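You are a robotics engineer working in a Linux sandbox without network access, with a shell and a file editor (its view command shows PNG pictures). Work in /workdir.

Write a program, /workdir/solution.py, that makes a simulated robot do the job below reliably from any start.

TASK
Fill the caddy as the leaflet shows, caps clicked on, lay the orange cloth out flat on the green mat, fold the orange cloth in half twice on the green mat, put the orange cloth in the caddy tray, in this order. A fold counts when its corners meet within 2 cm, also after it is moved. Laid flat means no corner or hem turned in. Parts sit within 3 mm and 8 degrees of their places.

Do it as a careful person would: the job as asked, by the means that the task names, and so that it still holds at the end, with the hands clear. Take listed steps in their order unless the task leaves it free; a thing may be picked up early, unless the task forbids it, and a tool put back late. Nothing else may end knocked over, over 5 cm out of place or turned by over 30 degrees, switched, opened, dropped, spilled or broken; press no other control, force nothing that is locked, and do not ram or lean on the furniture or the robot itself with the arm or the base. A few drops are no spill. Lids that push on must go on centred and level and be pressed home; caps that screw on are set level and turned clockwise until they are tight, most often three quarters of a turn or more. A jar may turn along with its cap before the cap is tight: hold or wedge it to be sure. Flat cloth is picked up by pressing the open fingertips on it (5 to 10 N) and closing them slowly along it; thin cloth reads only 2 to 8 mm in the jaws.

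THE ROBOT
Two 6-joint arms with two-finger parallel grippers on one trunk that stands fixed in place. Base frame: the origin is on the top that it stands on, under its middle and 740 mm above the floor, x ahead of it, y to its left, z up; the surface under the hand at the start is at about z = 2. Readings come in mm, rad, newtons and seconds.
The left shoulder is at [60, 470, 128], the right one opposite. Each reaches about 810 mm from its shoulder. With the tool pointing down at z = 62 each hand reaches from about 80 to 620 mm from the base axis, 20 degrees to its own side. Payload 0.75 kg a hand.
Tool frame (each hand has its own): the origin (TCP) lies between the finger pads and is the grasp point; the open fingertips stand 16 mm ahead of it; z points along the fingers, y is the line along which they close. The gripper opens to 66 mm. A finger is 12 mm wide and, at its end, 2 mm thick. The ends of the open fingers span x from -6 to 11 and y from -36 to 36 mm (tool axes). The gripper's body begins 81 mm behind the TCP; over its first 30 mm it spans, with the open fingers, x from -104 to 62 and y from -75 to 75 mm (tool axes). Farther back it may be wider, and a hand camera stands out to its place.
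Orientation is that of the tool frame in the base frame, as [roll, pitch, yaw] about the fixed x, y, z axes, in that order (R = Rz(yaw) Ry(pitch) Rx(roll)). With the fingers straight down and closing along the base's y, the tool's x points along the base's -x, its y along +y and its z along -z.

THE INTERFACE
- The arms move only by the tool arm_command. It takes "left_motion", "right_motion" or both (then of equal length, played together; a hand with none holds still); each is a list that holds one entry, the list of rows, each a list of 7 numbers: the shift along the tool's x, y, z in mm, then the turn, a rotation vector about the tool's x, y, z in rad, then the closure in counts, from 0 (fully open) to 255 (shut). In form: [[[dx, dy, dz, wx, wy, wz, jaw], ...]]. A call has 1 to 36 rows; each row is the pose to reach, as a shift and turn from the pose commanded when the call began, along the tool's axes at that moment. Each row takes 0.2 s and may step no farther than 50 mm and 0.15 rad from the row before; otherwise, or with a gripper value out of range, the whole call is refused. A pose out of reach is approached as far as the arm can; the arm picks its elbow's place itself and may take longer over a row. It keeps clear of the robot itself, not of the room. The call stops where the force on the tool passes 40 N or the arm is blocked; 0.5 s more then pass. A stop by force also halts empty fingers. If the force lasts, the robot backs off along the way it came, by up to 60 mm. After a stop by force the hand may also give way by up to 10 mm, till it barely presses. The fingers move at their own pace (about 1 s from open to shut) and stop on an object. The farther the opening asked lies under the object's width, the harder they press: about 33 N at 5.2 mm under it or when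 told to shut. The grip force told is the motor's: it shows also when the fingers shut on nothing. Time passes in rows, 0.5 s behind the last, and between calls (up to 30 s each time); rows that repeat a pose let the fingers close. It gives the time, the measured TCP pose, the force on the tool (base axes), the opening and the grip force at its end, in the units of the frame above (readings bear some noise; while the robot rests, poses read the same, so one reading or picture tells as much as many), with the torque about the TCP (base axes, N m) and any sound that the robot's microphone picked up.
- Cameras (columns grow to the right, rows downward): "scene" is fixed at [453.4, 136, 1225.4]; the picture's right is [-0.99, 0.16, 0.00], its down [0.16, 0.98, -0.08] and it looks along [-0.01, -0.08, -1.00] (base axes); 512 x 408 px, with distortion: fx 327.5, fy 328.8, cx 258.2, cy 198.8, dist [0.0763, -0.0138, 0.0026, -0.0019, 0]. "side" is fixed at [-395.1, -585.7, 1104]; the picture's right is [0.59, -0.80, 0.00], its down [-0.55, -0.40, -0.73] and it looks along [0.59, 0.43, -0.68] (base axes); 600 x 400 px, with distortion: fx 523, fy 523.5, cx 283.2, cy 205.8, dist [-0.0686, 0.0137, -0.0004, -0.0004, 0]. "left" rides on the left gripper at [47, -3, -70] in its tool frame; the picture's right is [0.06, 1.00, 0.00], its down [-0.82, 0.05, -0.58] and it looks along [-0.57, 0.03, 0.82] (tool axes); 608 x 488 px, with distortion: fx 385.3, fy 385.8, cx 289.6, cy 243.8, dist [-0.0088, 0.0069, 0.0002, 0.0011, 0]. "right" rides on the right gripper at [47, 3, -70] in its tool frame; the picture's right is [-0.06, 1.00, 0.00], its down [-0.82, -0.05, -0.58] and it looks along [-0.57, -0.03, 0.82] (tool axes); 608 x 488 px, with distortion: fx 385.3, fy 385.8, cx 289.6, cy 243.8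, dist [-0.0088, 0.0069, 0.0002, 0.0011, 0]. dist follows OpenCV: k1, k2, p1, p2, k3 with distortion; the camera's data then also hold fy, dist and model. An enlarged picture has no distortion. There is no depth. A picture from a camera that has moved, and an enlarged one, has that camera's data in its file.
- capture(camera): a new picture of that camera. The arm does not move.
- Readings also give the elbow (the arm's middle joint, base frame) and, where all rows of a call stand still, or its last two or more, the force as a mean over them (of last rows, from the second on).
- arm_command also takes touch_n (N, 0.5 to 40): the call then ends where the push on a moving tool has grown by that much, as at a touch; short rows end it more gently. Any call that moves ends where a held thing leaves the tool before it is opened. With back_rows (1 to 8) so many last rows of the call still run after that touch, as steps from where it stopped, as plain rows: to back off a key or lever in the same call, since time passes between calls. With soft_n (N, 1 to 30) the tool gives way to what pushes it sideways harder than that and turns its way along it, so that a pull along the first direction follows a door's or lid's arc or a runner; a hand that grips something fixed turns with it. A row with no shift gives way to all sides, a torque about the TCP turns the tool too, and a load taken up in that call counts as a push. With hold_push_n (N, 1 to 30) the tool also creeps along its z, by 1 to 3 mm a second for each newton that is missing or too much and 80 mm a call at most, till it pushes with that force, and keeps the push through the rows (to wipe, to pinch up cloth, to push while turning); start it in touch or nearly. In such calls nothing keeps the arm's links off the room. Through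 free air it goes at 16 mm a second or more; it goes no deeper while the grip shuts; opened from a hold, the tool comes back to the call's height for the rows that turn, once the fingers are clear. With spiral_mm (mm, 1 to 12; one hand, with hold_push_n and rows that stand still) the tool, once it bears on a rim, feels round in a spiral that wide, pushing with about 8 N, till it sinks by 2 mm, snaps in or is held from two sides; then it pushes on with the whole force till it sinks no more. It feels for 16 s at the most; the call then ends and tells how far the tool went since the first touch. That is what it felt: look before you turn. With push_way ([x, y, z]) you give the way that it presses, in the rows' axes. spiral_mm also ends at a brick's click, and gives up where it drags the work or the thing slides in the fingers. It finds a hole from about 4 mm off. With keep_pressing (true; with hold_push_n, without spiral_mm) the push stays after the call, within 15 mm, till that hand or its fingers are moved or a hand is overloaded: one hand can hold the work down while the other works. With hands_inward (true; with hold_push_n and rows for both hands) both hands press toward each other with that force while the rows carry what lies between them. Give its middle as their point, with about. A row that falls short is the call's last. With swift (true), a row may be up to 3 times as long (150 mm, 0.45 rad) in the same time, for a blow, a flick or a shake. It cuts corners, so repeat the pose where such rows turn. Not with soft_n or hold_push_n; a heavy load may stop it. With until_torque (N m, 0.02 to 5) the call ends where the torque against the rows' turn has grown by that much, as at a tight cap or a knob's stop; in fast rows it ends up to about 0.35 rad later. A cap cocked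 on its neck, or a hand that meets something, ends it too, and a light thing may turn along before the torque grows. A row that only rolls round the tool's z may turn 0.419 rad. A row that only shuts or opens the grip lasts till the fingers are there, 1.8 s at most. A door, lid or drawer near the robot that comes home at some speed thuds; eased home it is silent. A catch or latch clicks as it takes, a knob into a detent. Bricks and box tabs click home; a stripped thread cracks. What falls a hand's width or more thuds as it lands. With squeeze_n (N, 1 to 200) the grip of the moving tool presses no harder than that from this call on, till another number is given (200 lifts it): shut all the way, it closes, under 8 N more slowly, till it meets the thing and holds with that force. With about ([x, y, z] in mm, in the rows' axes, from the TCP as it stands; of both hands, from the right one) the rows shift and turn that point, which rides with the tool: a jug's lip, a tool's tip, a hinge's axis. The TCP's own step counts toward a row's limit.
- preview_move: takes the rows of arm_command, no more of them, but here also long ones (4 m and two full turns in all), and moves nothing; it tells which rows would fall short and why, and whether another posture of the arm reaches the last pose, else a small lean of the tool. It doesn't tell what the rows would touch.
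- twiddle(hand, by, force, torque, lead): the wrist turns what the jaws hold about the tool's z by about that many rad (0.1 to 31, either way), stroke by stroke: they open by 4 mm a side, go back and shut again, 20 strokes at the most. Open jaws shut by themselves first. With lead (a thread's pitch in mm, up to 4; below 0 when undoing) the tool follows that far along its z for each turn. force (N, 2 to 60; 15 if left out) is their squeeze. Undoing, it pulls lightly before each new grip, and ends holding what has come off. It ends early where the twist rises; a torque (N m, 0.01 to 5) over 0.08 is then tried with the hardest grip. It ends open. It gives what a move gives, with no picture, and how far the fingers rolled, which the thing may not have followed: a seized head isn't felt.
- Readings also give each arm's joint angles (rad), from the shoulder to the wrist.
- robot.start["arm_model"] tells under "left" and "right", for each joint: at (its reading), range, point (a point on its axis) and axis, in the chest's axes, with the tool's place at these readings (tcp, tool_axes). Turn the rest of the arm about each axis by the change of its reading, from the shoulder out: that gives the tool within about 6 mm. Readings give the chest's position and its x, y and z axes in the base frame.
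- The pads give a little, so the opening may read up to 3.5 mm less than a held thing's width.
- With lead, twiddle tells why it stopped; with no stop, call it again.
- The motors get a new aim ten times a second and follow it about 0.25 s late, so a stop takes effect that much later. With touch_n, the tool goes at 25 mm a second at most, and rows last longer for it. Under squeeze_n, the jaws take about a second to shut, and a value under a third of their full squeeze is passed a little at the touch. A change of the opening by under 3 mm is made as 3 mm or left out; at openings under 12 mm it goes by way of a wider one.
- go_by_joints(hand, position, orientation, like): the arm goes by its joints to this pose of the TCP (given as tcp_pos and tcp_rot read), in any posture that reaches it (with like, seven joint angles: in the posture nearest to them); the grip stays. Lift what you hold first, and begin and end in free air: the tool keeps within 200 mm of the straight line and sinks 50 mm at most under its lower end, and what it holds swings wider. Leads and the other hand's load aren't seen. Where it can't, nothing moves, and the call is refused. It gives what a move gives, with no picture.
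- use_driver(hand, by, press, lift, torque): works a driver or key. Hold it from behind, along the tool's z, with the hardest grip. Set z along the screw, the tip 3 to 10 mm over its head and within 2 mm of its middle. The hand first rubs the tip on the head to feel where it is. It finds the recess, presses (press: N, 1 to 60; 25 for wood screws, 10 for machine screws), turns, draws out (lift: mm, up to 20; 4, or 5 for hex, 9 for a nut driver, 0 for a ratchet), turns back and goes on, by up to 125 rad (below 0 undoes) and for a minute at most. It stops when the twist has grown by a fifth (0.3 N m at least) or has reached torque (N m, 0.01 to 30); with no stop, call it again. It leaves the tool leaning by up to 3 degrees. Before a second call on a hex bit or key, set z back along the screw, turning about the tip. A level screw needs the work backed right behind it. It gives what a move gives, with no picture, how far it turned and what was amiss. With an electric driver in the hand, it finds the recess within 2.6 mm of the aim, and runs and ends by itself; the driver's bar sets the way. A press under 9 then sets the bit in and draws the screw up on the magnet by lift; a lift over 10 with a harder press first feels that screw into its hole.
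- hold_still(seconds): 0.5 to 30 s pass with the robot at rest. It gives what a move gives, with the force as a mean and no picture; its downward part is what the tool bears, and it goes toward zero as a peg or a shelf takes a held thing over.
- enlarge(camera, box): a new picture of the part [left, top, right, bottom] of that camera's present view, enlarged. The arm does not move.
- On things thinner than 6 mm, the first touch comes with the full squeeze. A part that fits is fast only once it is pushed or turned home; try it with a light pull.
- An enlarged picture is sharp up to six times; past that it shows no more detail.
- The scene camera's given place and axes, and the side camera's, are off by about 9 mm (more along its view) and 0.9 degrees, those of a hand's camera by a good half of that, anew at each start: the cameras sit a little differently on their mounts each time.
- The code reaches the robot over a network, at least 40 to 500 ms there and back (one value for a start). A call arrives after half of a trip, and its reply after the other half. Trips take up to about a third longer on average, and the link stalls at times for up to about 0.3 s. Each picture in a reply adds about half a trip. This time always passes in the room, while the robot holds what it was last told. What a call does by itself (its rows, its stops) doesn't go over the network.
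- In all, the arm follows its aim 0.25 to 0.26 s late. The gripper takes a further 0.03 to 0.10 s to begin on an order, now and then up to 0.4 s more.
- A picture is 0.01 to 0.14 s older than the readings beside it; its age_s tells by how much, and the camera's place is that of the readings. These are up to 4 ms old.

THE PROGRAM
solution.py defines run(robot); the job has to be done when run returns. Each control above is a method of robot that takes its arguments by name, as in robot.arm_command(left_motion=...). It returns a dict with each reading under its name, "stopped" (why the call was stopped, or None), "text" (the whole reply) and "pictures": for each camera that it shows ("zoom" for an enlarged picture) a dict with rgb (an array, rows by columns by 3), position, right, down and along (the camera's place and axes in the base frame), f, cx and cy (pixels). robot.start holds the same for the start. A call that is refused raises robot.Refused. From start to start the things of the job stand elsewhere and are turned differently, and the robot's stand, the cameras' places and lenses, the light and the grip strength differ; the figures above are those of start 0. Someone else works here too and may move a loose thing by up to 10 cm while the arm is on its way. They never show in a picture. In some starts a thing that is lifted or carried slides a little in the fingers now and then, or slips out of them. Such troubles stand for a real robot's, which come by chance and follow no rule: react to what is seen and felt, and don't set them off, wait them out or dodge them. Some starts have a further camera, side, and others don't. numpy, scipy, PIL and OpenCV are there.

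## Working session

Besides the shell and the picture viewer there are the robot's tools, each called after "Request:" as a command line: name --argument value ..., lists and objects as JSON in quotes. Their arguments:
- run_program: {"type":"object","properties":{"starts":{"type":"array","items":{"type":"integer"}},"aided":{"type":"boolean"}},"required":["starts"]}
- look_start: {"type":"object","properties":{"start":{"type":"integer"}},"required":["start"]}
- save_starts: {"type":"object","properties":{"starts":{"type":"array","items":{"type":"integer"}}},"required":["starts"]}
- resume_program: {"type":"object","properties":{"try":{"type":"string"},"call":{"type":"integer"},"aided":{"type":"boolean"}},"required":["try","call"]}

Start 0 reads:
time_s: 0.0
left_tcp_pos: [298.3, 743.6, 205.5]
left_tcp_rot: [-3.123, -0.019, -3.138]
left_wrist_force: [0.2, 0.2, 0.2]
left_torque: [0.0, 0.0, 0.02]
left_width: 65.9
left_finger_force: 0.1
left_joint angles: [-0.853, 0.031, 0.0, 1.609, -0.002, 1.529, -0.85]
left_elbow: [105.0, 521.9, 425.9]
right_tcp_pos: [342.0, -83.2, 233.5]
right_tcp_rot: [-3.126, -0.014, -3.131]
right_wrist_force: [-0.5, 0.3, 0.0]
right_torque: [0.03, -0.02, 0.0]
right_width: 65.9
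right_finger_force: 0.0
right_joint angles: [0.941, 0.475, 0.0, 0.876, 0.002, 1.812, 0.929]
right_elbow: [172.1, -316.0, 368.0]
chest position: [0.1, 0.1, 128.0]
chest axes: [[1.0, 0.0, 0.0], [0.0, 1.0, 0.0], [0.0, 0.0, 1.0]]
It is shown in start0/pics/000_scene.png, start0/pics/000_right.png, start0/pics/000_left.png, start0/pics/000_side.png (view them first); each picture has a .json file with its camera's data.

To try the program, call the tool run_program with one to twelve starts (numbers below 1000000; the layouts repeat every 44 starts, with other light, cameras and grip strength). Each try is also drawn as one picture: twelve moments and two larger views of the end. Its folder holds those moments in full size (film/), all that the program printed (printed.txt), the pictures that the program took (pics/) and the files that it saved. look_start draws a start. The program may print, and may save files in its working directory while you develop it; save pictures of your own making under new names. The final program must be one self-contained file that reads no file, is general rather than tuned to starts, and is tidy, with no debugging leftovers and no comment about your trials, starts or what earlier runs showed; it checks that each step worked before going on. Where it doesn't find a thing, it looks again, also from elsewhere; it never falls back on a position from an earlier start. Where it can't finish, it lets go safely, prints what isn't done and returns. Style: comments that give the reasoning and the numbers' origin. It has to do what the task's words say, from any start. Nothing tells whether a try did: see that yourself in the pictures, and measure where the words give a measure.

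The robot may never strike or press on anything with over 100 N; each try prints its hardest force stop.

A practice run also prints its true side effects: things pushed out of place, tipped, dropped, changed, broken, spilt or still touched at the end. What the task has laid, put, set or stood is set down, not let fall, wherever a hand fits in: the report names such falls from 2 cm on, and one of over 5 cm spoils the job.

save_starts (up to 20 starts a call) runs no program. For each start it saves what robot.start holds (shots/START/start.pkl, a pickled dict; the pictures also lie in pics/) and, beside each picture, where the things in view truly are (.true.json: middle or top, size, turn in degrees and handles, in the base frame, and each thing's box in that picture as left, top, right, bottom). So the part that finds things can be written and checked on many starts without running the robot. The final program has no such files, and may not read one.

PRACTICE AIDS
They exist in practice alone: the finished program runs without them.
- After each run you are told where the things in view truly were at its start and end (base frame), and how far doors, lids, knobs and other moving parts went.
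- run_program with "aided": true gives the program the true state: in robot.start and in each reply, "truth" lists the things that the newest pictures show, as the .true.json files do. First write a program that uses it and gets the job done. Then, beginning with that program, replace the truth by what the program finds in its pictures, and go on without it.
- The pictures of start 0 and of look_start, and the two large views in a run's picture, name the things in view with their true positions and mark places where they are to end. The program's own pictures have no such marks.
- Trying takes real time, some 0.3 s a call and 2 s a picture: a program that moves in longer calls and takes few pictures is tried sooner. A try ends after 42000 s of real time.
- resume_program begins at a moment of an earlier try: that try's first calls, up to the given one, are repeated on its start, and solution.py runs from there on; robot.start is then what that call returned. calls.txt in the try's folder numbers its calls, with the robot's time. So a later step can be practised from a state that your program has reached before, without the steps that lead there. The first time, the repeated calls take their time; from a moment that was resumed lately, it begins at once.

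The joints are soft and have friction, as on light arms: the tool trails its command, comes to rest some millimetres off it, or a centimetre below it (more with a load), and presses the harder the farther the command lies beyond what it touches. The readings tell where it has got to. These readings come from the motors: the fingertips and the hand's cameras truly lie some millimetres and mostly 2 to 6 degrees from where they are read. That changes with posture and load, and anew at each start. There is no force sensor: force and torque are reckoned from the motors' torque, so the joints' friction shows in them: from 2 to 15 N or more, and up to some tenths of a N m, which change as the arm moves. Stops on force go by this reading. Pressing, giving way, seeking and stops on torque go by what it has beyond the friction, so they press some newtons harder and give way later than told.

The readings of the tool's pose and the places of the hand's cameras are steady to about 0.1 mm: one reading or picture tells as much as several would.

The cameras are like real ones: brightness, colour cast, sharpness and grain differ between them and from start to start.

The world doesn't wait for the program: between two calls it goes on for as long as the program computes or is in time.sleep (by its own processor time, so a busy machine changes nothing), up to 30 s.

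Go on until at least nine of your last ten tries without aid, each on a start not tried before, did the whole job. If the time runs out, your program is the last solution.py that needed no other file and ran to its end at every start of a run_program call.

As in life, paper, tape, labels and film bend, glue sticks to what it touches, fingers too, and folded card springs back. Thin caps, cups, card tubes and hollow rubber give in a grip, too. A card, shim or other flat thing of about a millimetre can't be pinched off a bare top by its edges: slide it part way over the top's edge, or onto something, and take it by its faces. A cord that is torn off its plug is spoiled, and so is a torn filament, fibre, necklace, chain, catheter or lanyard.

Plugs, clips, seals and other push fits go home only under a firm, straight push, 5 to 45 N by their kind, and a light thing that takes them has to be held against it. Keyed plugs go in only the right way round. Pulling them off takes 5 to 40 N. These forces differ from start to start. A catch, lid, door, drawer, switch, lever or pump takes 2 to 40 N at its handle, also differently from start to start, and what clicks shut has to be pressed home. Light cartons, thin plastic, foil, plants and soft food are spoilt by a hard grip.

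```bash
cd /workdir; ls -laR . | head -50; cat start0/pics/*.json; nproc; free -g; python3 -c "import cv2, scipy, numpy; print(cv2.__version__, scipy.__version__, numpy.__version__)"
```

```text
.:
total 16
drwxr-xr-x  4 agent agent 4096 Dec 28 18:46 .
drwxr-xr-x 22 root  root  4096 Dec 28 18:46 ..
drwxr-xr-x  2 agent agent 4096 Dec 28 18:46 pics
drwxr-xr-x  3 agent agent 4096 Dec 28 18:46 start0

./pics:
total 8
drwxr-xr-x 2 agent agent 4096 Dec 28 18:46 .
drwxr-xr-x 4 agent agent 4096 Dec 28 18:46 ..

./start0:
total 12
drwxr-xr-x 3 agent agent 4096 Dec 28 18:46 .
drwxr-xr-x 4 agent agent 4096 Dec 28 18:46 ..
drwxr-xr-x 2 agent agent 4096 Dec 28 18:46 pics

./start0/pics:
total 1308
drwxr-xr-x 2 agent agent   4096 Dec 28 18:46 .
drwxr-xr-x 3 agent agent   4096 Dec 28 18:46 ..
-rw-r--r-- 1 agent agent    274 Jan  1  1970 000_left.json
-rw-r--r-- 1 agent agent 337352 Jan  1  1970 000_left.png
-rw-r--r-- 1 agent agent    274 Jan  1  1970 000_right.json
-rw-r--r-- 1 agent agent 304021 Jan  1  1970 000_right.png
-rw-r--r-- 1 agent agent    273 Jan  1  1970 000_scene.json
-rw-r--r-- 1 agent agent 330463 Jan  1  1970 000_scene.png
-rw-r--r-- 1 agent agent    278 Jan  1  1970 000_side.json
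-rw-r--r-- 1 agent agent 333903 Jan  1  1970 000_side.png
{"position": [253.0, 742.0, 276.4], "right": [-0.0634, 0.9978, -0.0179], "down": [0.8266, 0.0625, 0.5593], "along": [0.5592, 0.0207, -0.8288], "f": 385.3, "cx": 289.6, "cy": 243.8, "fy": 385.8, "dist": [-0.0088, 0.0069, 0.0002, 0.0011, 0], "model": "radial", "age_s": 0.036}{"position": [294.4, -79.5, 303.8], "right": [0.0489, 0.9987, -0.0161], "down": [0.8243, -0.0312, 0.5653], "along": [0.5641, -0.0409, -0.8247], "f": 385.3, "cx": 289.6, "cy": 243.8, "fy": 385.8, "dist": [-0.0088, 0.0069, 0.0002, 0.0011, 0], "model": "radial", "age_s": 0.04}{"position": [453.4, 136.0, 1225.4], "right": [-0.9872, 0.1594, 0.0], "down": [0.159, 0.9842, -0.0776], "along": [-0.0124, -0.0766, -0.997], "f": 327.5, "cx": 258.2, "cy": 198.8, "fy": 328.8, "dist": [0.0763, -0.0138, 0.0026, -0.0019, 0], "model": "radial", "age_s": 0.066}{"position": [-395.1, -585.7, 1104.0], "right": [0.5937, -0.8047, 0.0], "down": [-0.5477, -0.4041, -0.7326], "along": [0.5895, 0.4349, -0.6806], "f": 523.0, "cx": 283.2, "cy": 205.8, "fy": 523.5, "dist": [-0.0686, 0.0137, -0.0004, -0.0004, 0], "model": "radial", "age_s": 0.077}2
               total        used        free      shared  buff/cache   available
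Mem:               3           0           3           0           0           3
Swap:              0           0           0
4.12.0 1.16.1 2.3.5
```

View /workdir/start0/pics/000_scene.png

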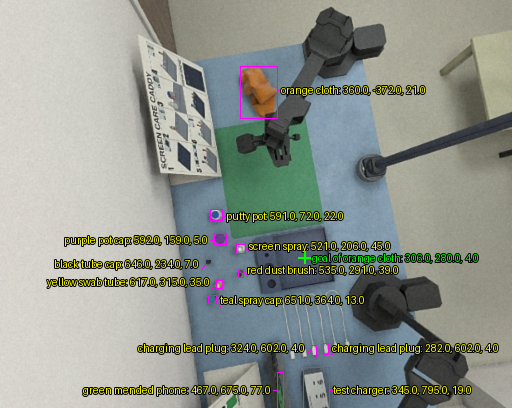

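View /workdir/start0/pics/000_right.png

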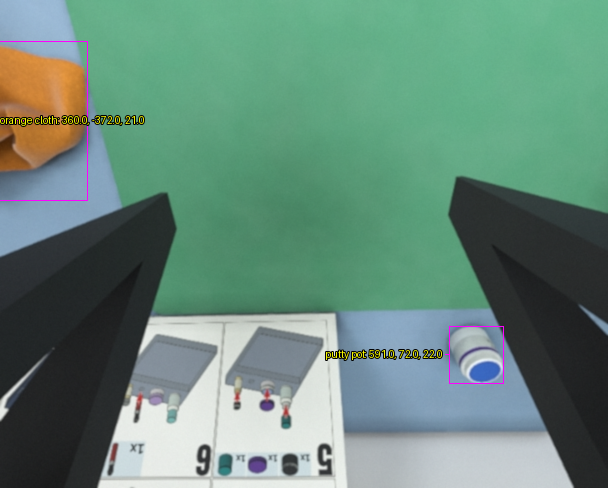

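View /workdir/start0/pics/000_left.png

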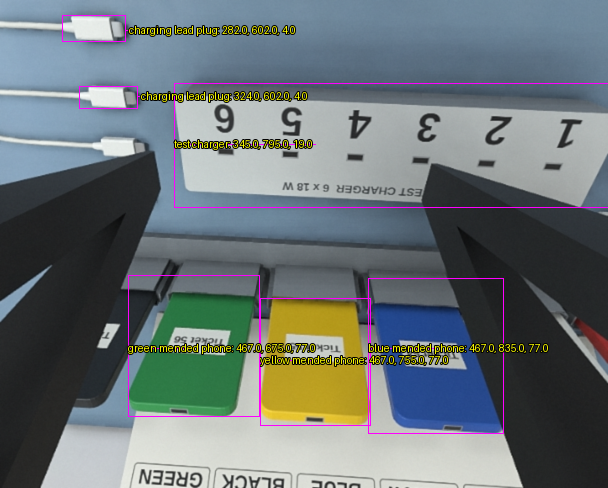

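View /workdir/start0/pics/000_side.png

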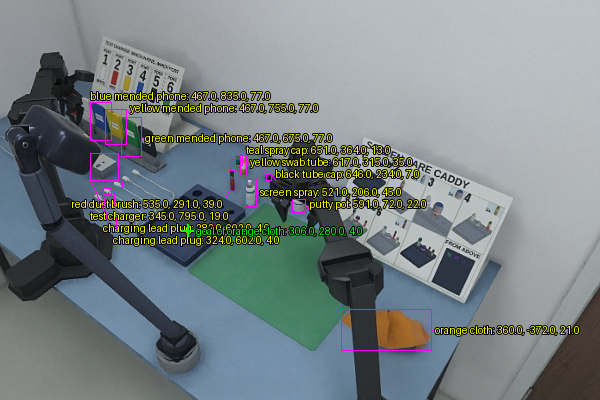

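Request:
save_starts --starts '[0,1,2,3,4,5,6,7,8,9,10,11,12,13,14,15,16,17,18,19]'

```text
shots/0: start.pkl, pics/000_scene.true.json, pics/000_right.true.json, pics/000_left.true.json, pics/000_side.true.json
shots/1: start.pkl, pics/000_scene.true.json, pics/000_right.true.json, pics/000_left.true.json, pics/000_side.true.json
shots/2: start.pkl, pics/000_scene.true.json, pics/000_right.true.json, pics/000_left.true.json, pics/000_side.true.json
shots/3: start.pkl, pics/000_scene.true.json, pics/000_right.true.json, pics/000_left.true.json, pics/000_side.true.json
shots/4: start.pkl, pics/000_scene.true.json, pics/000_right.true.json, pics/000_left.true.json, pics/000_side.true.json
shots/5: start.pkl, pics/000_scene.true.json, pics/000_right.true.json, pics/000_left.true.json, pics/000_side.true.json
shots/6: start.pkl, pics/000_scene.true.json, pics/000_right.true.json, pics/000_left.true.json, pics/000_side.true.json
shots/7: start.pkl, pics/000_scene.true.json, pics/000_right.true.json, pics/000_left.true.json, pics/000_side.true.json
shots/8: start.pkl, pics/000_scene.true.json, pics/000_right.true.json, pics/000_left.true.json, pics/000_side.true.json
shots/9: start.pkl, pics/000_scene.true.json, pics/000_right.true.json, pics/000_left.true.json, pics/000_side.true.json
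shots/10: start.pkl, pics/000_scene.true.json, pics/000_right.true.json, pics/000_left.true.json, pics/000_side.true.json
shots/11: start.pkl, pics/000_scene.true.json, pics/000_right.true.json, pics/000_left.true.json, pics/000_side.true.json
shots/12: start.pkl, pics/000_scene.true.json, pics/000_right.true.json, pics/000_left.true.json, pics/000_side.true.json
shots/13: start.pkl, pics/000_scene.true.json, pics/000_right.true.json, pics/000_left.true.json, pics/000_side.true.json
shots/14: start.pkl, pics/000_scene.true.json, pics/000_right.true.json, pics/000_left.true.json, pics/000_side.true.json
shots/15: start.pkl, pics/000_scene.true.json, pics/000_right.true.json, pics/000_left.true.json, pics/000_side.true.json
shots/16: start.pkl, pics/000_scene.true.json, pics/000_right.true.json, pics/000_left.true.json, pics/000_side.true.json
shots/17: start.pkl, pics/000_scene.true.json, pics/000_right.true.json, pics/000_left.true.json, pics/000_side.true.json
shots/18: start.pkl, pics/000_scene.true.json, pics/000_right.true.json, pics/000_left.true.json, pics/000_side.true.json
shots/19: start.pkl, pics/000_scene.true.json, pics/000_right.true.json, pics/000_left.true.json, pics/000_side.true.json
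```

Request:
save_starts --starts '[20,21,22,23,24,25,26,27,28,29,30,31,32,33,34,35,36,37,38,39]'

```text
shots/20: start.pkl, pics/000_scene.true.json, pics/000_right.true.json, pics/000_left.true.json, pics/000_side.true.json
shots/21: start.pkl, pics/000_scene.true.json, pics/000_right.true.json, pics/000_left.true.json, pics/000_side.true.json
shots/22: start.pkl, pics/000_scene.true.json, pics/000_right.true.json, pics/000_left.true.json, pics/000_side.true.json
shots/23: start.pkl, pics/000_scene.true.json, pics/000_right.true.json, pics/000_left.true.json, pics/000_side.true.json
shots/24: start.pkl, pics/000_scene.true.json, pics/000_right.true.json, pics/000_left.true.json, pics/000_side.true.json
shots/25: start.pkl, pics/000_scene.true.json, pics/000_right.true.json, pics/000_left.true.json, pics/000_side.true.json
shots/26: start.pkl, pics/000_scene.true.json, pics/000_right.true.json, pics/000_left.true.json, pics/000_side.true.json
shots/27: start.pkl, pics/000_scene.true.json, pics/000_right.true.json, pics/000_left.true.json, pics/000_side.true.json
shots/28: start.pkl, pics/000_scene.true.json, pics/000_right.true.json, pics/000_left.true.json, pics/000_side.true.json
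shots/29: start.pkl, pics/000_scene.true.json, pics/000_right.true.json, pics/000_left.true.json, pics/000_side.true.json
shots/30: start.pkl, pics/000_scene.true.json, pics/000_right.true.json, pics/000_left.true.json, pics/000_side.true.json
shots/31: start.pkl, pics/000_scene.true.json, pics/000_right.true.json, pics/000_left.true.json, pics/000_side.true.json
shots/32: start.pkl, pics/000_scene.true.json, pics/000_right.true.json, pics/000_left.true.json, pics/000_side.true.json
shots/33: start.pkl, pics/000_scene.true.json, pics/000_right.true.json, pics/000_left.true.json, pics/000_side.true.json
shots/34: start.pkl, pics/000_scene.true.json, pics/000_right.true.json, pics/000_left.true.json, pics/000_side.true.json
shots/35: start.pkl, pics/000_scene.true.json, pics/000_right.true.json, pics/000_left.true.json, pics/000_side.true.json
shots/36: start.pkl, pics/000_scene.true.json, pics/000_right.true.json, pics/000_left.true.json, pics/000_side.true.json
shots/37: start.pkl, pics/000_scene.true.json, pics/000_right.true.json, pics/000_left.true.json, pics/000_side.true.json
shots/38: start.pkl, pics/000_scene.true.json, pics/000_right.true.json, pics/000_left.true.json, pics/000_side.true.json
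shots/39: start.pkl, pics/000_scene.true.json, pics/000_right.true.json, pics/000_left.true.json, pics/000_side.true.json
```

```bash
cd /workdir; ls -R shots/0; for f in shots/0/pics/*.true.json; do echo $f; cat $f; echo; done; python3 -c "
import pickle,pprint
s=pickle.load(open('shots/0/start.pkl','rb'))
for k,v in s.items():
    if k=='pictures':
        for c,p in v.items(): print(c,{a:(b if a!='rgb' else b.shape) for a,b in p.items()})
    else: print(k,':',v)
"
```

```text
shots/0:
pics
start.pkl

shots/0/pics:
000_left.json
000_left.png
000_left.true.json
000_right.json
000_right.png
000_right.true.json
000_scene.json
000_scene.png
000_scene.true.json
000_side.json
000_side.png
000_side.true.json
shots/0/pics/000_left.true.json
{"time_s": 0.0, "things": [{"name": "screen spray", "centre": [521.0, 206.0, 45.0], "size": [30.0, 30.0, 90.0], "yaw": 75.0, "tilt": 0, "foot_top_z": [0.0, 90.0]}, {"name": "putty pot", "centre": [591.0, 72.0, 22.0], "size": [38.0, 38.0, 43.0], "yaw": -143.0, "tilt": 0, "foot_top_z": [0.0, 43.0]}, {"name": "red dust brush", "centre": [535.0, 291.0, 39.0], "size": [15.0, 15.0, 78.0], "yaw": -65.0, "tilt": 0, "foot_top_z": [0.0, 78.0]}, {"name": "yellow swab tube", "centre": [617.0, 315.0, 35.0], "size": [18.0, 18.0, 70.0], "yaw": 80.0, "tilt": 0, "foot_top_z": [0.0, 70.0]}, {"name": "teal spray cap", "centre": [651.0, 364.0, 13.0], "size": [25.0, 25.0, 25.0], "yaw": 139.0, "tilt": 0, "foot_top_z": [0.0, 25.0]}, {"name": "purple pot cap", "centre": [592.0, 159.0, 5.0], "size": [38.0, 38.0, 10.0], "yaw": -45.0, "tilt": 0, "foot_top_z": [0.0, 10.0]}, {"name": "black tube cap", "centre": [646.0, 234.0, 7.0], "size": [19.0, 19.0, 14.0], "yaw": 14.0, "tilt": 0, "foot_top_z": [0.0, 14.0]}, {"name": "orange cloth", "centre": [360.0, -372.0, 21.0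], "corners": [[315.0, -261.0, 1.0], [375.0, -459.0, 14.0], [409.0, -458.0, 1.0], [358.0, -261.0, 1.0]], "top_z": 66.0, "own_corners": [[334.0, -402.0, 1.0], [409.0, -458.0, 1.0], [375.0, -459.0, 14.0], [321.0, -250.0, 1.0]], "lies_open": 0.24}, {"name": "green mat", "top": [374.0, -40.0, 2.0], "size": [416.0, 346.0], "yaw": -90.0}, {"name": "caddy tray", "top": [306.0, 280.0, 4.0], "size": [192.0, 192.0], "yaw": -90.0}, {"name": "test charger", "centre": [345.0, 795.0, 19.0], "size": [270.0, 64.0, 38.0], "yaw": -90.0, "tilt": 0, "foot_top_z": [0.0, 38.0], "box": [174, 83, 610, 207]}, {"name": "yellow mended phone", "centre": [467.0, 755.0, 77.0], "size": [66.0, 9.0, 138.0], "yaw": -90.0, "tilt": 0, "foot_top_z": [8.0, 146.0], "box": [260, 298, 370, 425]}, {"name": "green mended phone", "centre": [467.0, 675.0, 77.0], "size": [66.0, 9.0, 138.0], "yaw": -90.0, "tilt": 0, "foot_top_z": [8.0, 146.0], "box": [128, 275, 259, 416]}, {"name": "blue mended phone", "centre": [467.0, 835.0, 77.0], "size": [66.0, 9.0, 138.0], "yaw": -90.0, "tilt": 0, "foot_top_z": [8.0, 146.0], "box": [368, 278, 503, 433]}, {"name": "charging lead plug", "centre": [282.0, 602.0, 4.0], "size": [13.0, 8.0, 38.0], "yaw": 0.0, "tilt": 90, "foot_top_z": [0.0, 8.0], "box": [62, 15, 125, 41]}, {"name": "charging lead plug", "centre": [324.0, 602.0, 4.0], "size": [13.0, 8.0, 38.0], "yaw": 0.0, "tilt": 90, "foot_top_z": [0.0, 8.0], "box": [79, 86, 137, 108]}]}
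shots/0/pics/000_right.true.json
{"time_s": 0.0, "things": [{"name": "screen spray", "centre": [521.0, 206.0, 45.0], "size": [30.0, 30.0, 90.0], "yaw": 75.0, "tilt": 0, "foot_top_z": [0.0, 90.0]}, {"name": "putty pot", "centre": [591.0, 72.0, 22.0], "size": [38.0, 38.0, 43.0], "yaw": -143.0, "tilt": 0, "foot_top_z": [0.0, 43.0], "box": [449, 326, 503, 383]}, {"name": "red dust brush", "centre": [535.0, 291.0, 39.0], "size": [15.0, 15.0, 78.0], "yaw": -65.0, "tilt": 0, "foot_top_z": [0.0, 78.0]}, {"name": "yellow swab tube", "centre": [617.0, 315.0, 35.0], "size": [18.0, 18.0, 70.0], "yaw": 80.0, "tilt": 0, "foot_top_z": [0.0, 70.0]}, {"name": "teal spray cap", "centre": [651.0, 364.0, 13.0], "size": [25.0, 25.0, 25.0], "yaw": 139.0, "tilt": 0, "foot_top_z": [0.0, 25.0]}, {"name": "purple pot cap", "centre": [592.0, 159.0, 5.0], "size": [38.0, 38.0, 10.0], "yaw": -45.0, "tilt": 0, "foot_top_z": [0.0, 10.0]}, {"name": "black tube cap", "centre": [646.0, 234.0, 7.0], "size": [19.0, 19.0, 14.0], "yaw": 14.0, "tilt": 0, "foot_top_z": [0.0, 14.0]}, {"name": "orange cloth", "centre": [360.0, -372.0, 21.0], "corners": [[315.0, -261.0, 1.0], [375.0, -459.0, 14.0], [409.0, -458.0, 1.0], [358.0, -261.0, 1.0]], "top_z": 66.0, "own_corners": [[334.0, -402.0, 1.0], [409.0, -458.0, 1.0], [375.0, -459.0, 14.0], [321.0, -250.0, 1.0]], "lies_open": 0.24, "box": [-29, 41, 87, 200]}, {"name": "green mat", "top": [374.0, -40.0, 2.0], "size": [416.0, 346.0], "yaw": -90.0}, {"name": "caddy tray", "top": [306.0, 280.0, 4.0], "size": [192.0, 192.0], "yaw": -90.0}, {"name": "test charger", "centre": [345.0, 795.0, 19.0], "size": [270.0, 64.0, 38.0], "yaw": -90.0, "tilt": 0, "foot_top_z": [0.0, 38.0]}, {"name": "yellow mended phone", "centre": [467.0, 755.0, 77.0], "size": [66.0, 9.0, 138.0], "yaw":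 -90.0, "tilt": 0, "foot_top_z": [8.0, 146.0]}, {"name": "green mended phone", "centre": [467.0, 675.0, 77.0], "size": [66.0, 9.0, 138.0], "yaw": -90.0, "tilt": 0, "foot_top_z": [8.0, 146.0]}, {"name": "blue mended phone", "centre": [467.0, 835.0, 77.0], "size": [66.0, 9.0, 138.0], "yaw": -90.0, "tilt": 0, "foot_top_z": [8.0, 146.0]}, {"name": "charging lead plug", "centre": [282.0, 602.0, 4.0], "size": [13.0, 8.0, 38.0], "yaw": 0.0, "tilt": 90, "foot_top_z": [0.0, 8.0]}, {"name": "charging lead plug", "centre": [324.0, 602.0, 4.0], "size": [13.0, 8.0, 38.0], "yaw": 0.0, "tilt": 90, "foot_top_z": [0.0, 8.0]}]}
shots/0/pics/000_scene.true.json
{"time_s": 0.0, "things": [{"name": "screen spray", "centre": [521.0, 206.0, 45.0], "size": [30.0, 30.0, 90.0], "yaw": 75.0, "tilt": 0, "foot_top_z": [0.0, 90.0], "box": [236, 244, 245, 253]}, {"name": "putty pot", "centre": [591.0, 72.0, 22.0], "size": [38.0, 38.0, 43.0], "yaw": -143.0, "tilt": 0, "foot_top_z": [0.0, 43.0], "box": [210, 209, 222, 220]}, {"name": "red dust brush", "centre": [535.0, 291.0, 39.0], "size": [15.0, 15.0, 78.0], "yaw": -65.0, "tilt": 0, "foot_top_z": [0.0, 78.0], "box": [238, 269, 243, 277]}, {"name": "yellow swab tube", "centre": [617.0, 315.0, 35.0], "size": [18.0, 18.0, 70.0], "yaw": 80.0, "tilt": 0, "foot_top_z": [0.0, 70.0], "box": [216, 280, 222, 288]}, {"name": "teal spray cap", "centre": [651.0, 364.0, 13.0], "size": [25.0, 25.0, 25.0], "yaw": 139.0, "tilt": 0, "foot_top_z": [0.0, 25.0], "box": [208, 295, 216, 303]}, {"name": "purple pot cap", "centre": [592.0, 159.0, 5.0], "size": [38.0, 38.0, 10.0], "yaw": -45.0, "tilt": 0, "foot_top_z": [0.0, 10.0], "box": [214, 233, 226, 244]}, {"name": "black tube cap", "centre": [646.0, 234.0, 7.0], "size": [19.0, 19.0, 14.0], "yaw": 14.0, "tilt": 0, "foot_top_z":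 [0.0, 14.0], "box": [205, 259, 211, 265]}, {"name": "orange cloth", "centre": [360.0, -372.0, 21.0], "corners": [[315.0, -261.0, 1.0], [375.0, -459.0, 14.0], [409.0, -458.0, 1.0], [358.0, -261.0, 1.0]], "top_z": 66.0, "own_corners": [[334.0, -402.0, 1.0], [409.0, -458.0, 1.0], [375.0, -459.0, 14.0], [321.0, -250.0, 1.0]], "lies_open": 0.24, "box": [240, 66, 277, 118]}, {"name": "green mat", "top": [374.0, -40.0, 2.0], "size": [416.0, 346.0], "yaw": -90.0}, {"name": "caddy tray", "top": [306.0, 280.0, 4.0], "size": [192.0, 192.0], "yaw": -90.0}, {"name": "test charger", "centre": [345.0, 795.0, 19.0], "size": [270.0, 64.0, 38.0], "yaw": -90.0, "tilt": 0, "foot_top_z": [0.0, 38.0], "box": [303, 367, 329, 410]}, {"name": "yellow mended phone", "centre": [467.0, 755.0, 77.0], "size": [66.0, 9.0, 138.0], "yaw": -90.0, "tilt": 0, "foot_top_z": [8.0, 146.0]}, {"name": "green mended phone", "centre": [467.0, 675.0, 77.0], "size": [66.0, 9.0, 138.0], "yaw": -90.0, "tilt": 0, "foot_top_z": [8.0, 146.0], "box": [277, 372, 283, 409]}, {"name": "blue mended phone", "centre": [467.0, 835.0, 77.0], "size": [66.0, 9.0, 138.0], "yaw": -90.0, "tilt": 0, "foot_top_z": [8.0, 146.0]}, {"name": "charging lead plug", "centre": [282.0, 602.0, 4.0], "size": [13.0, 8.0, 38.0], "yaw": 0.0, "tilt": 90, "foot_top_z": [0.0, 8.0], "box": [323, 343, 328, 354]}, {"name": "charging lead plug", "centre": [324.0, 602.0, 4.0], "size": [13.0, 8.0, 38.0], "yaw": 0.0, "tilt": 90, "foot_top_z": [0.0, 8.0], "box": [311, 345, 316, 357]}]}
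shots/0/pics/000_side.true.json
{"time_s": 0.0, "things": [{"name": "screen spray", "centre": [521.0, 206.0, 45.0], "size": [30.0, 30.0, 90.0], "yaw": 75.0, "tilt": 0, "foot_top_z": [0.0, 90.0], "box": [245, 179, 256, 206]}, {"name": "putty pot", "centre": [591.0, 72.0, 22.0], "size": [38.0, 38.0, 43.0], "yaw": -143.0, "tilt": 0, "foot_top_z": [0.0, 43.0], "box": [292, 199, 305, 212]}, {"name": "red dust brush", "centre": [535.0, 291.0, 39.0], "size": [15.0, 15.0, 78.0], "yaw": -65.0, "tilt": 0, "foot_top_z": [0.0, 78.0], "box": [229, 170, 235, 191]}, {"name": "yellow swab tube", "centre": [617.0, 315.0, 35.0], "size": [18.0, 18.0, 70.0], "yaw": 80.0, "tilt": 0, "foot_top_z": [0.0, 70.0], "box": [240, 155, 246, 175]}, {"name": "teal spray cap", "centre": [651.0, 364.0, 13.0], "size": [25.0, 25.0, 25.0], "yaw": 139.0, "tilt": 0, "foot_top_z": [0.0, 25.0], "box": [235, 155, 242, 165]}, {"name": "purple pot cap", "centre": [592.0, 159.0, 5.0], "size": [38.0, 38.0, 10.0], "yaw": -45.0, "tilt": 0, "foot_top_z": [0.0, 10.0]}, {"name": "black tube cap", "centre": [646.0, 234.0, 7.0], "size": [19.0, 19.0, 14.0], "yaw": 14.0, "tilt": 0, "foot_top_z": [0.0, 14.0], "box": [266, 174, 271, 180]}, {"name": "orange cloth", "centre": [360.0, -372.0, 21.0], "corners": [[315.0, -261.0, 1.0], [375.0, -459.0, 14.0], [409.0, -458.0, 1.0], [358.0, -261.0, 1.0]], "top_z": 66.0, "own_corners": [[334.0, -402.0, 1.0], [409.0, -458.0, 1.0], [375.0, -459.0, 14.0], [321.0, -250.0, 1.0]], "lies_open": 0.24, "box": [341, 309, 431, 350]}, {"name": "green mat", "top": [374.0, -40.0, 2.0], "size": [416.0, 346.0], "yaw": -90.0}, {"name": "caddy tray", "top": [306.0, 280.0, 4.0], "size": [192.0, 192.0], "yaw": -90.0}, {"name": "test charger", "centre": [345.0, 795.0, 19.0], "size": [270.0, 64.0, 38.0], "yaw":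 -90.0, "tilt": 0, "foot_top_z": [0.0, 38.0], "box": [90, 153, 118, 180]}, {"name": "yellow mended phone", "centre": [467.0, 755.0, 77.0], "size": [66.0, 9.0, 138.0], "yaw": -90.0, "tilt": 0, "foot_top_z": [8.0, 146.0], "box": [105, 109, 126, 144]}, {"name": "green mended phone", "centre": [467.0, 675.0, 77.0], "size": [66.0, 9.0, 138.0], "yaw": -90.0, "tilt": 0, "foot_top_z": [8.0, 146.0], "box": [121, 117, 141, 156]}, {"name": "blue mended phone", "centre": [467.0, 835.0, 77.0], "size": [66.0, 9.0, 138.0], "yaw": -90.0, "tilt": 0, "foot_top_z": [8.0, 146.0], "box": [90, 102, 111, 140]}, {"name": "charging lead plug", "centre": [282.0, 602.0, 4.0], "size": [13.0, 8.0, 38.0], "yaw": 0.0, "tilt": 90, "foot_top_z": [0.0, 8.0], "box": [103, 188, 111, 194]}, {"name": "charging lead plug", "centre": [324.0, 602.0, 4.0], "size": [13.0, 8.0, 38.0], "yaw": 0.0, "tilt": 90, "foot_top_z": [0.0, 8.0], "box": [113, 181, 122, 187]}]}
stopped : None
text : time_s: 0.0
left_tcp_pos: [298.3, 743.6, 205.5]
left_tcp_rot: [-3.123, -0.019, -3.138]
left_wrist_force: [0.2, 0.2, 0.2]
left_torque: [0.0, 0.0, 0.02]
left_width: 65.9
left_finger_force: 0.1
left_joint angles: [-0.853, 0.031, 0.0, 1.609, -0.002, 1.529, -0.85]
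left_elbow: [105.0, 521.9, 425.9]
right_tcp_pos: [342.0, -83.2, 233.5]
right_tcp_rot: [-3.126, -0.014, -3.131]
right_wrist_force: [-0.5, 0.3, 0.0]
right_torque: [0.03, -0.02, 0.0]
right_width: 65.9
right_finger_force: 0.0
right_joint angles: [0.941, 0.475, 0.0, 0.876, 0.002, 1.812, 0.929]
right_elbow: [172.1, -316.0, 368.0]
chest position: [0.1, 0.1, 128.0]
chest axes: [[1.0, 0.0, 0.0], [0.0, 1.0, 0.0], [0.0, 0.0, 1.0]]
time_s : 0.0
left_tcp_pos : [298.3, 743.6, 205.5]
left_tcp_rot : [-3.123, -0.019, -3.138]
left_wrist_force : [0.2, 0.2, 0.2]
left_torque : [0.0, 0.0, 0.02]
left_width : 65.9
left_finger_force : 0.1
left_joint angles : [-0.853, 0.031, 0.0, 1.609, -0.002, 1.529, -0.85]
left_elbow : [105.0, 521.9, 425.9]
right_tcp_pos : [342.0, -83.2, 233.5]
right_tcp_rot : [-3.126, -0.014, -3.131]
right_wrist_force : [-0.5, 0.3, 0.0]
right_torque : [0.03, -0.02, 0.0]
right_width : 65.9
right_finger_force : 0.0
right_joint angles : [0.941, 0.475, 0.0, 0.876, 0.002, 1.812, 0.929]
right_elbow : [172.1, -316.0, 368.0]
chest position : [0.1, 0.1, 128.0]
chest axes : [[1.0, 0.0, 0.0], [0.0, 1.0, 0.0], [0.0, 0.0, 1.0]]
scene {'position': array([ 453.4,  136. , 1225.4]), 'right': array([-0.9872,  0.1594,  0.    ]), 'down': array([ 0.159 ,  0.9842, -0.0776]), 'along': array([-0.0124, -0.0766, -0.997 ]), 'f': 327.5, 'cx': 258.2, 'cy': 198.8, 'fy': 328.8, 'dist': array([ 0.0763, -0.0138,  0.0026, -0.0019,  0.    ]), 'model': 'radial', 'age_s': 0.066, 'rgb': (408, 512, 3)}
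right {'position': array([294.4, -79.5, 303.8]), 'right': array([ 0.0489,  0.9987, -0.0161]), 'down': array([ 0.8243, -0.0312,  0.5653]), 'along': array([ 0.5641, -0.0409, -0.8247]), 'f': 385.3, 'cx': 289.6, 'cy': 243.8, 'fy': 385.8, 'dist': array([-0.0088,  0.0069,  0.0002,  0.0011,  0.    ]), 'model': 'radial', 'age_s': 0.04, 'rgb': (488, 608, 3)}
left {'position': array([253. , 742. , 276.4]), 'right': array([-0.0634,  0.9978, -0.0179]), 'down': array([0.8266, 0.0625, 0.5593]), 'along': array([ 0.5592,  0.0207, -0.8288]), 'f': 385.3, 'cx': 289.6, 'cy': 243.8, 'fy': 385.8, 'dist': array([-0.0088,  0.0069,  0.0002,  0.0011,  0.    ]), 'model': 'radial', 'age_s': 0.036, 'rgb': (488, 608, 3)}
side {'position': array([-395.1, -585.7, 1104. ]), 'right': array([ 0.5937, -0.8047,  0.    ]), 'down': array([-0.5477, -0.4041, -0.7326]), 'along': array([ 0.5895,  0.4349, -0.6806]), 'f': 523.0, 'cx': 283.2, 'cy': 205.8, 'fy': 523.5, 'dist': array([-0.0686,  0.0137, -0.0004, -0.0004,  0.    ]), 'model': 'radial', 'age_s': 0.077, 'rgb': (400, 600, 3)}
arm_model : {'left': {'at': [-0.85294, 0.03089, 0.0, 1.60937, -0.00227, 1.52821, -0.8498], 'range': [[-3.05433, 3.05433], [-1.81514, 1.22173], [0.0, 0.0], [0.03491, 3.10669], [-3.05433, 3.05433], [-1.8326, 2.19911], [-3.05433, 3.05433]], 'point': [[60.0, 470.0, -48.0], [60.0, 470.0, 0.0], [60.0, 470.0, 0.0], [105.2, 521.8, 298.1], [236.5, 672.1, 284.2], [302.1, 747.2, 277.2], [300.1, 745.2, 172.5]], 'axis': [[0.0, 0.0, -1.0], [-0.7532, 0.6578, 0.0], [0.0, 0.0, 0.0], [-0.7532, 0.6578, 0.0], [-0.6562, -0.7514, 0.0694], [-0.7531, 0.6579, 0.0022], [0.0193, 0.0188, 0.9996]], 'slides': [False, False, False, False, False, False, False], 'tcp': [298.3, 743.5, 77.6], 'tool_axes': [[-0.9998, -0.0036, 0.0186], [-0.0039, 0.9998, -0.0187], [-0.0186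, -0.0188, -0.9997]]}, 'right': {'at': [0.94038, 0.47508, 0.0, 0.87546, 0.00227, 1.81165, 0.92886], 'range': [[-3.05433, 3.05433], [-1.81514, 1.22173], [0.0, 0.0], [0.03491, 3.10669], [-3.05433, 3.05433], [-1.8326, 2.19911], [-3.05433, 3.05433]], 'point': [[60.0, -470.0, -48.0], [60.0, -470.0, 0.0], [60.0, -470.0, 0.0], [172.1, -316.4, 239.6], [287.2, -158.7, 283.3], [344.7, -79.9, 305.1], [343.2, -81.5, 200.4]], 'axis': [[0.0, 0.0, 1.0], [-0.8078, 0.5895, 0.0], [0.0, 0.0, 0.0], [-0.8078, 0.5895, 0.0], [0.5752, 0.7883, 0.2184], [-0.8081, 0.5891, 0.0022], [-0.014, -0.0154, -0.9998]], 'slides': [False, False, False, False, False, False, False], 'tcp': [342.0, -83.0, 105.4], 'tool_axes': [[-0.9998, -0.0112, 0.0133], [-0.0114, 0.9998, -0.0152], [-0.0132, -0.0154, -0.9998]]}}
```

Request:
save_starts --starts '[40,41,42,43,44,45,46,47,88,89]'

```text
shots/40: start.pkl, pics/000_scene.true.json, pics/000_right.true.json, pics/000_left.true.json, pics/000_side.true.json
shots/41: start.pkl, pics/000_scene.true.json, pics/000_right.true.json, pics/000_left.true.json, pics/000_side.true.json
shots/42: start.pkl, pics/000_scene.true.json, pics/000_right.true.json, pics/000_left.true.json, pics/000_side.true.json
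shots/43: start.pkl, pics/000_scene.true.json, pics/000_right.true.json, pics/000_left.true.json, pics/000_side.true.json
shots/44: start.pkl, pics/000_scene.true.json, pics/000_right.true.json, pics/000_left.true.json, pics/000_side.true.json
shots/45: start.pkl, pics/000_scene.true.json, pics/000_right.true.json, pics/000_left.true.json, pics/000_side.true.json
shots/46: start.pkl, pics/000_scene.true.json, pics/000_right.true.json, pics/000_left.true.json, pics/000_side.true.json
shots/47: start.pkl, pics/000_scene.true.json, pics/000_right.true.json, pics/000_left.true.json, pics/000_side.true.json
shots/88: start.pkl, pics/000_scene.true.json, pics/000_right.true.json, pics/000_left.true.json, pics/000_side.true.json
shots/89: start.pkl, pics/000_scene.true.json, pics/000_right.true.json, pics/000_left.true.json, pics/000_side.true.json
```

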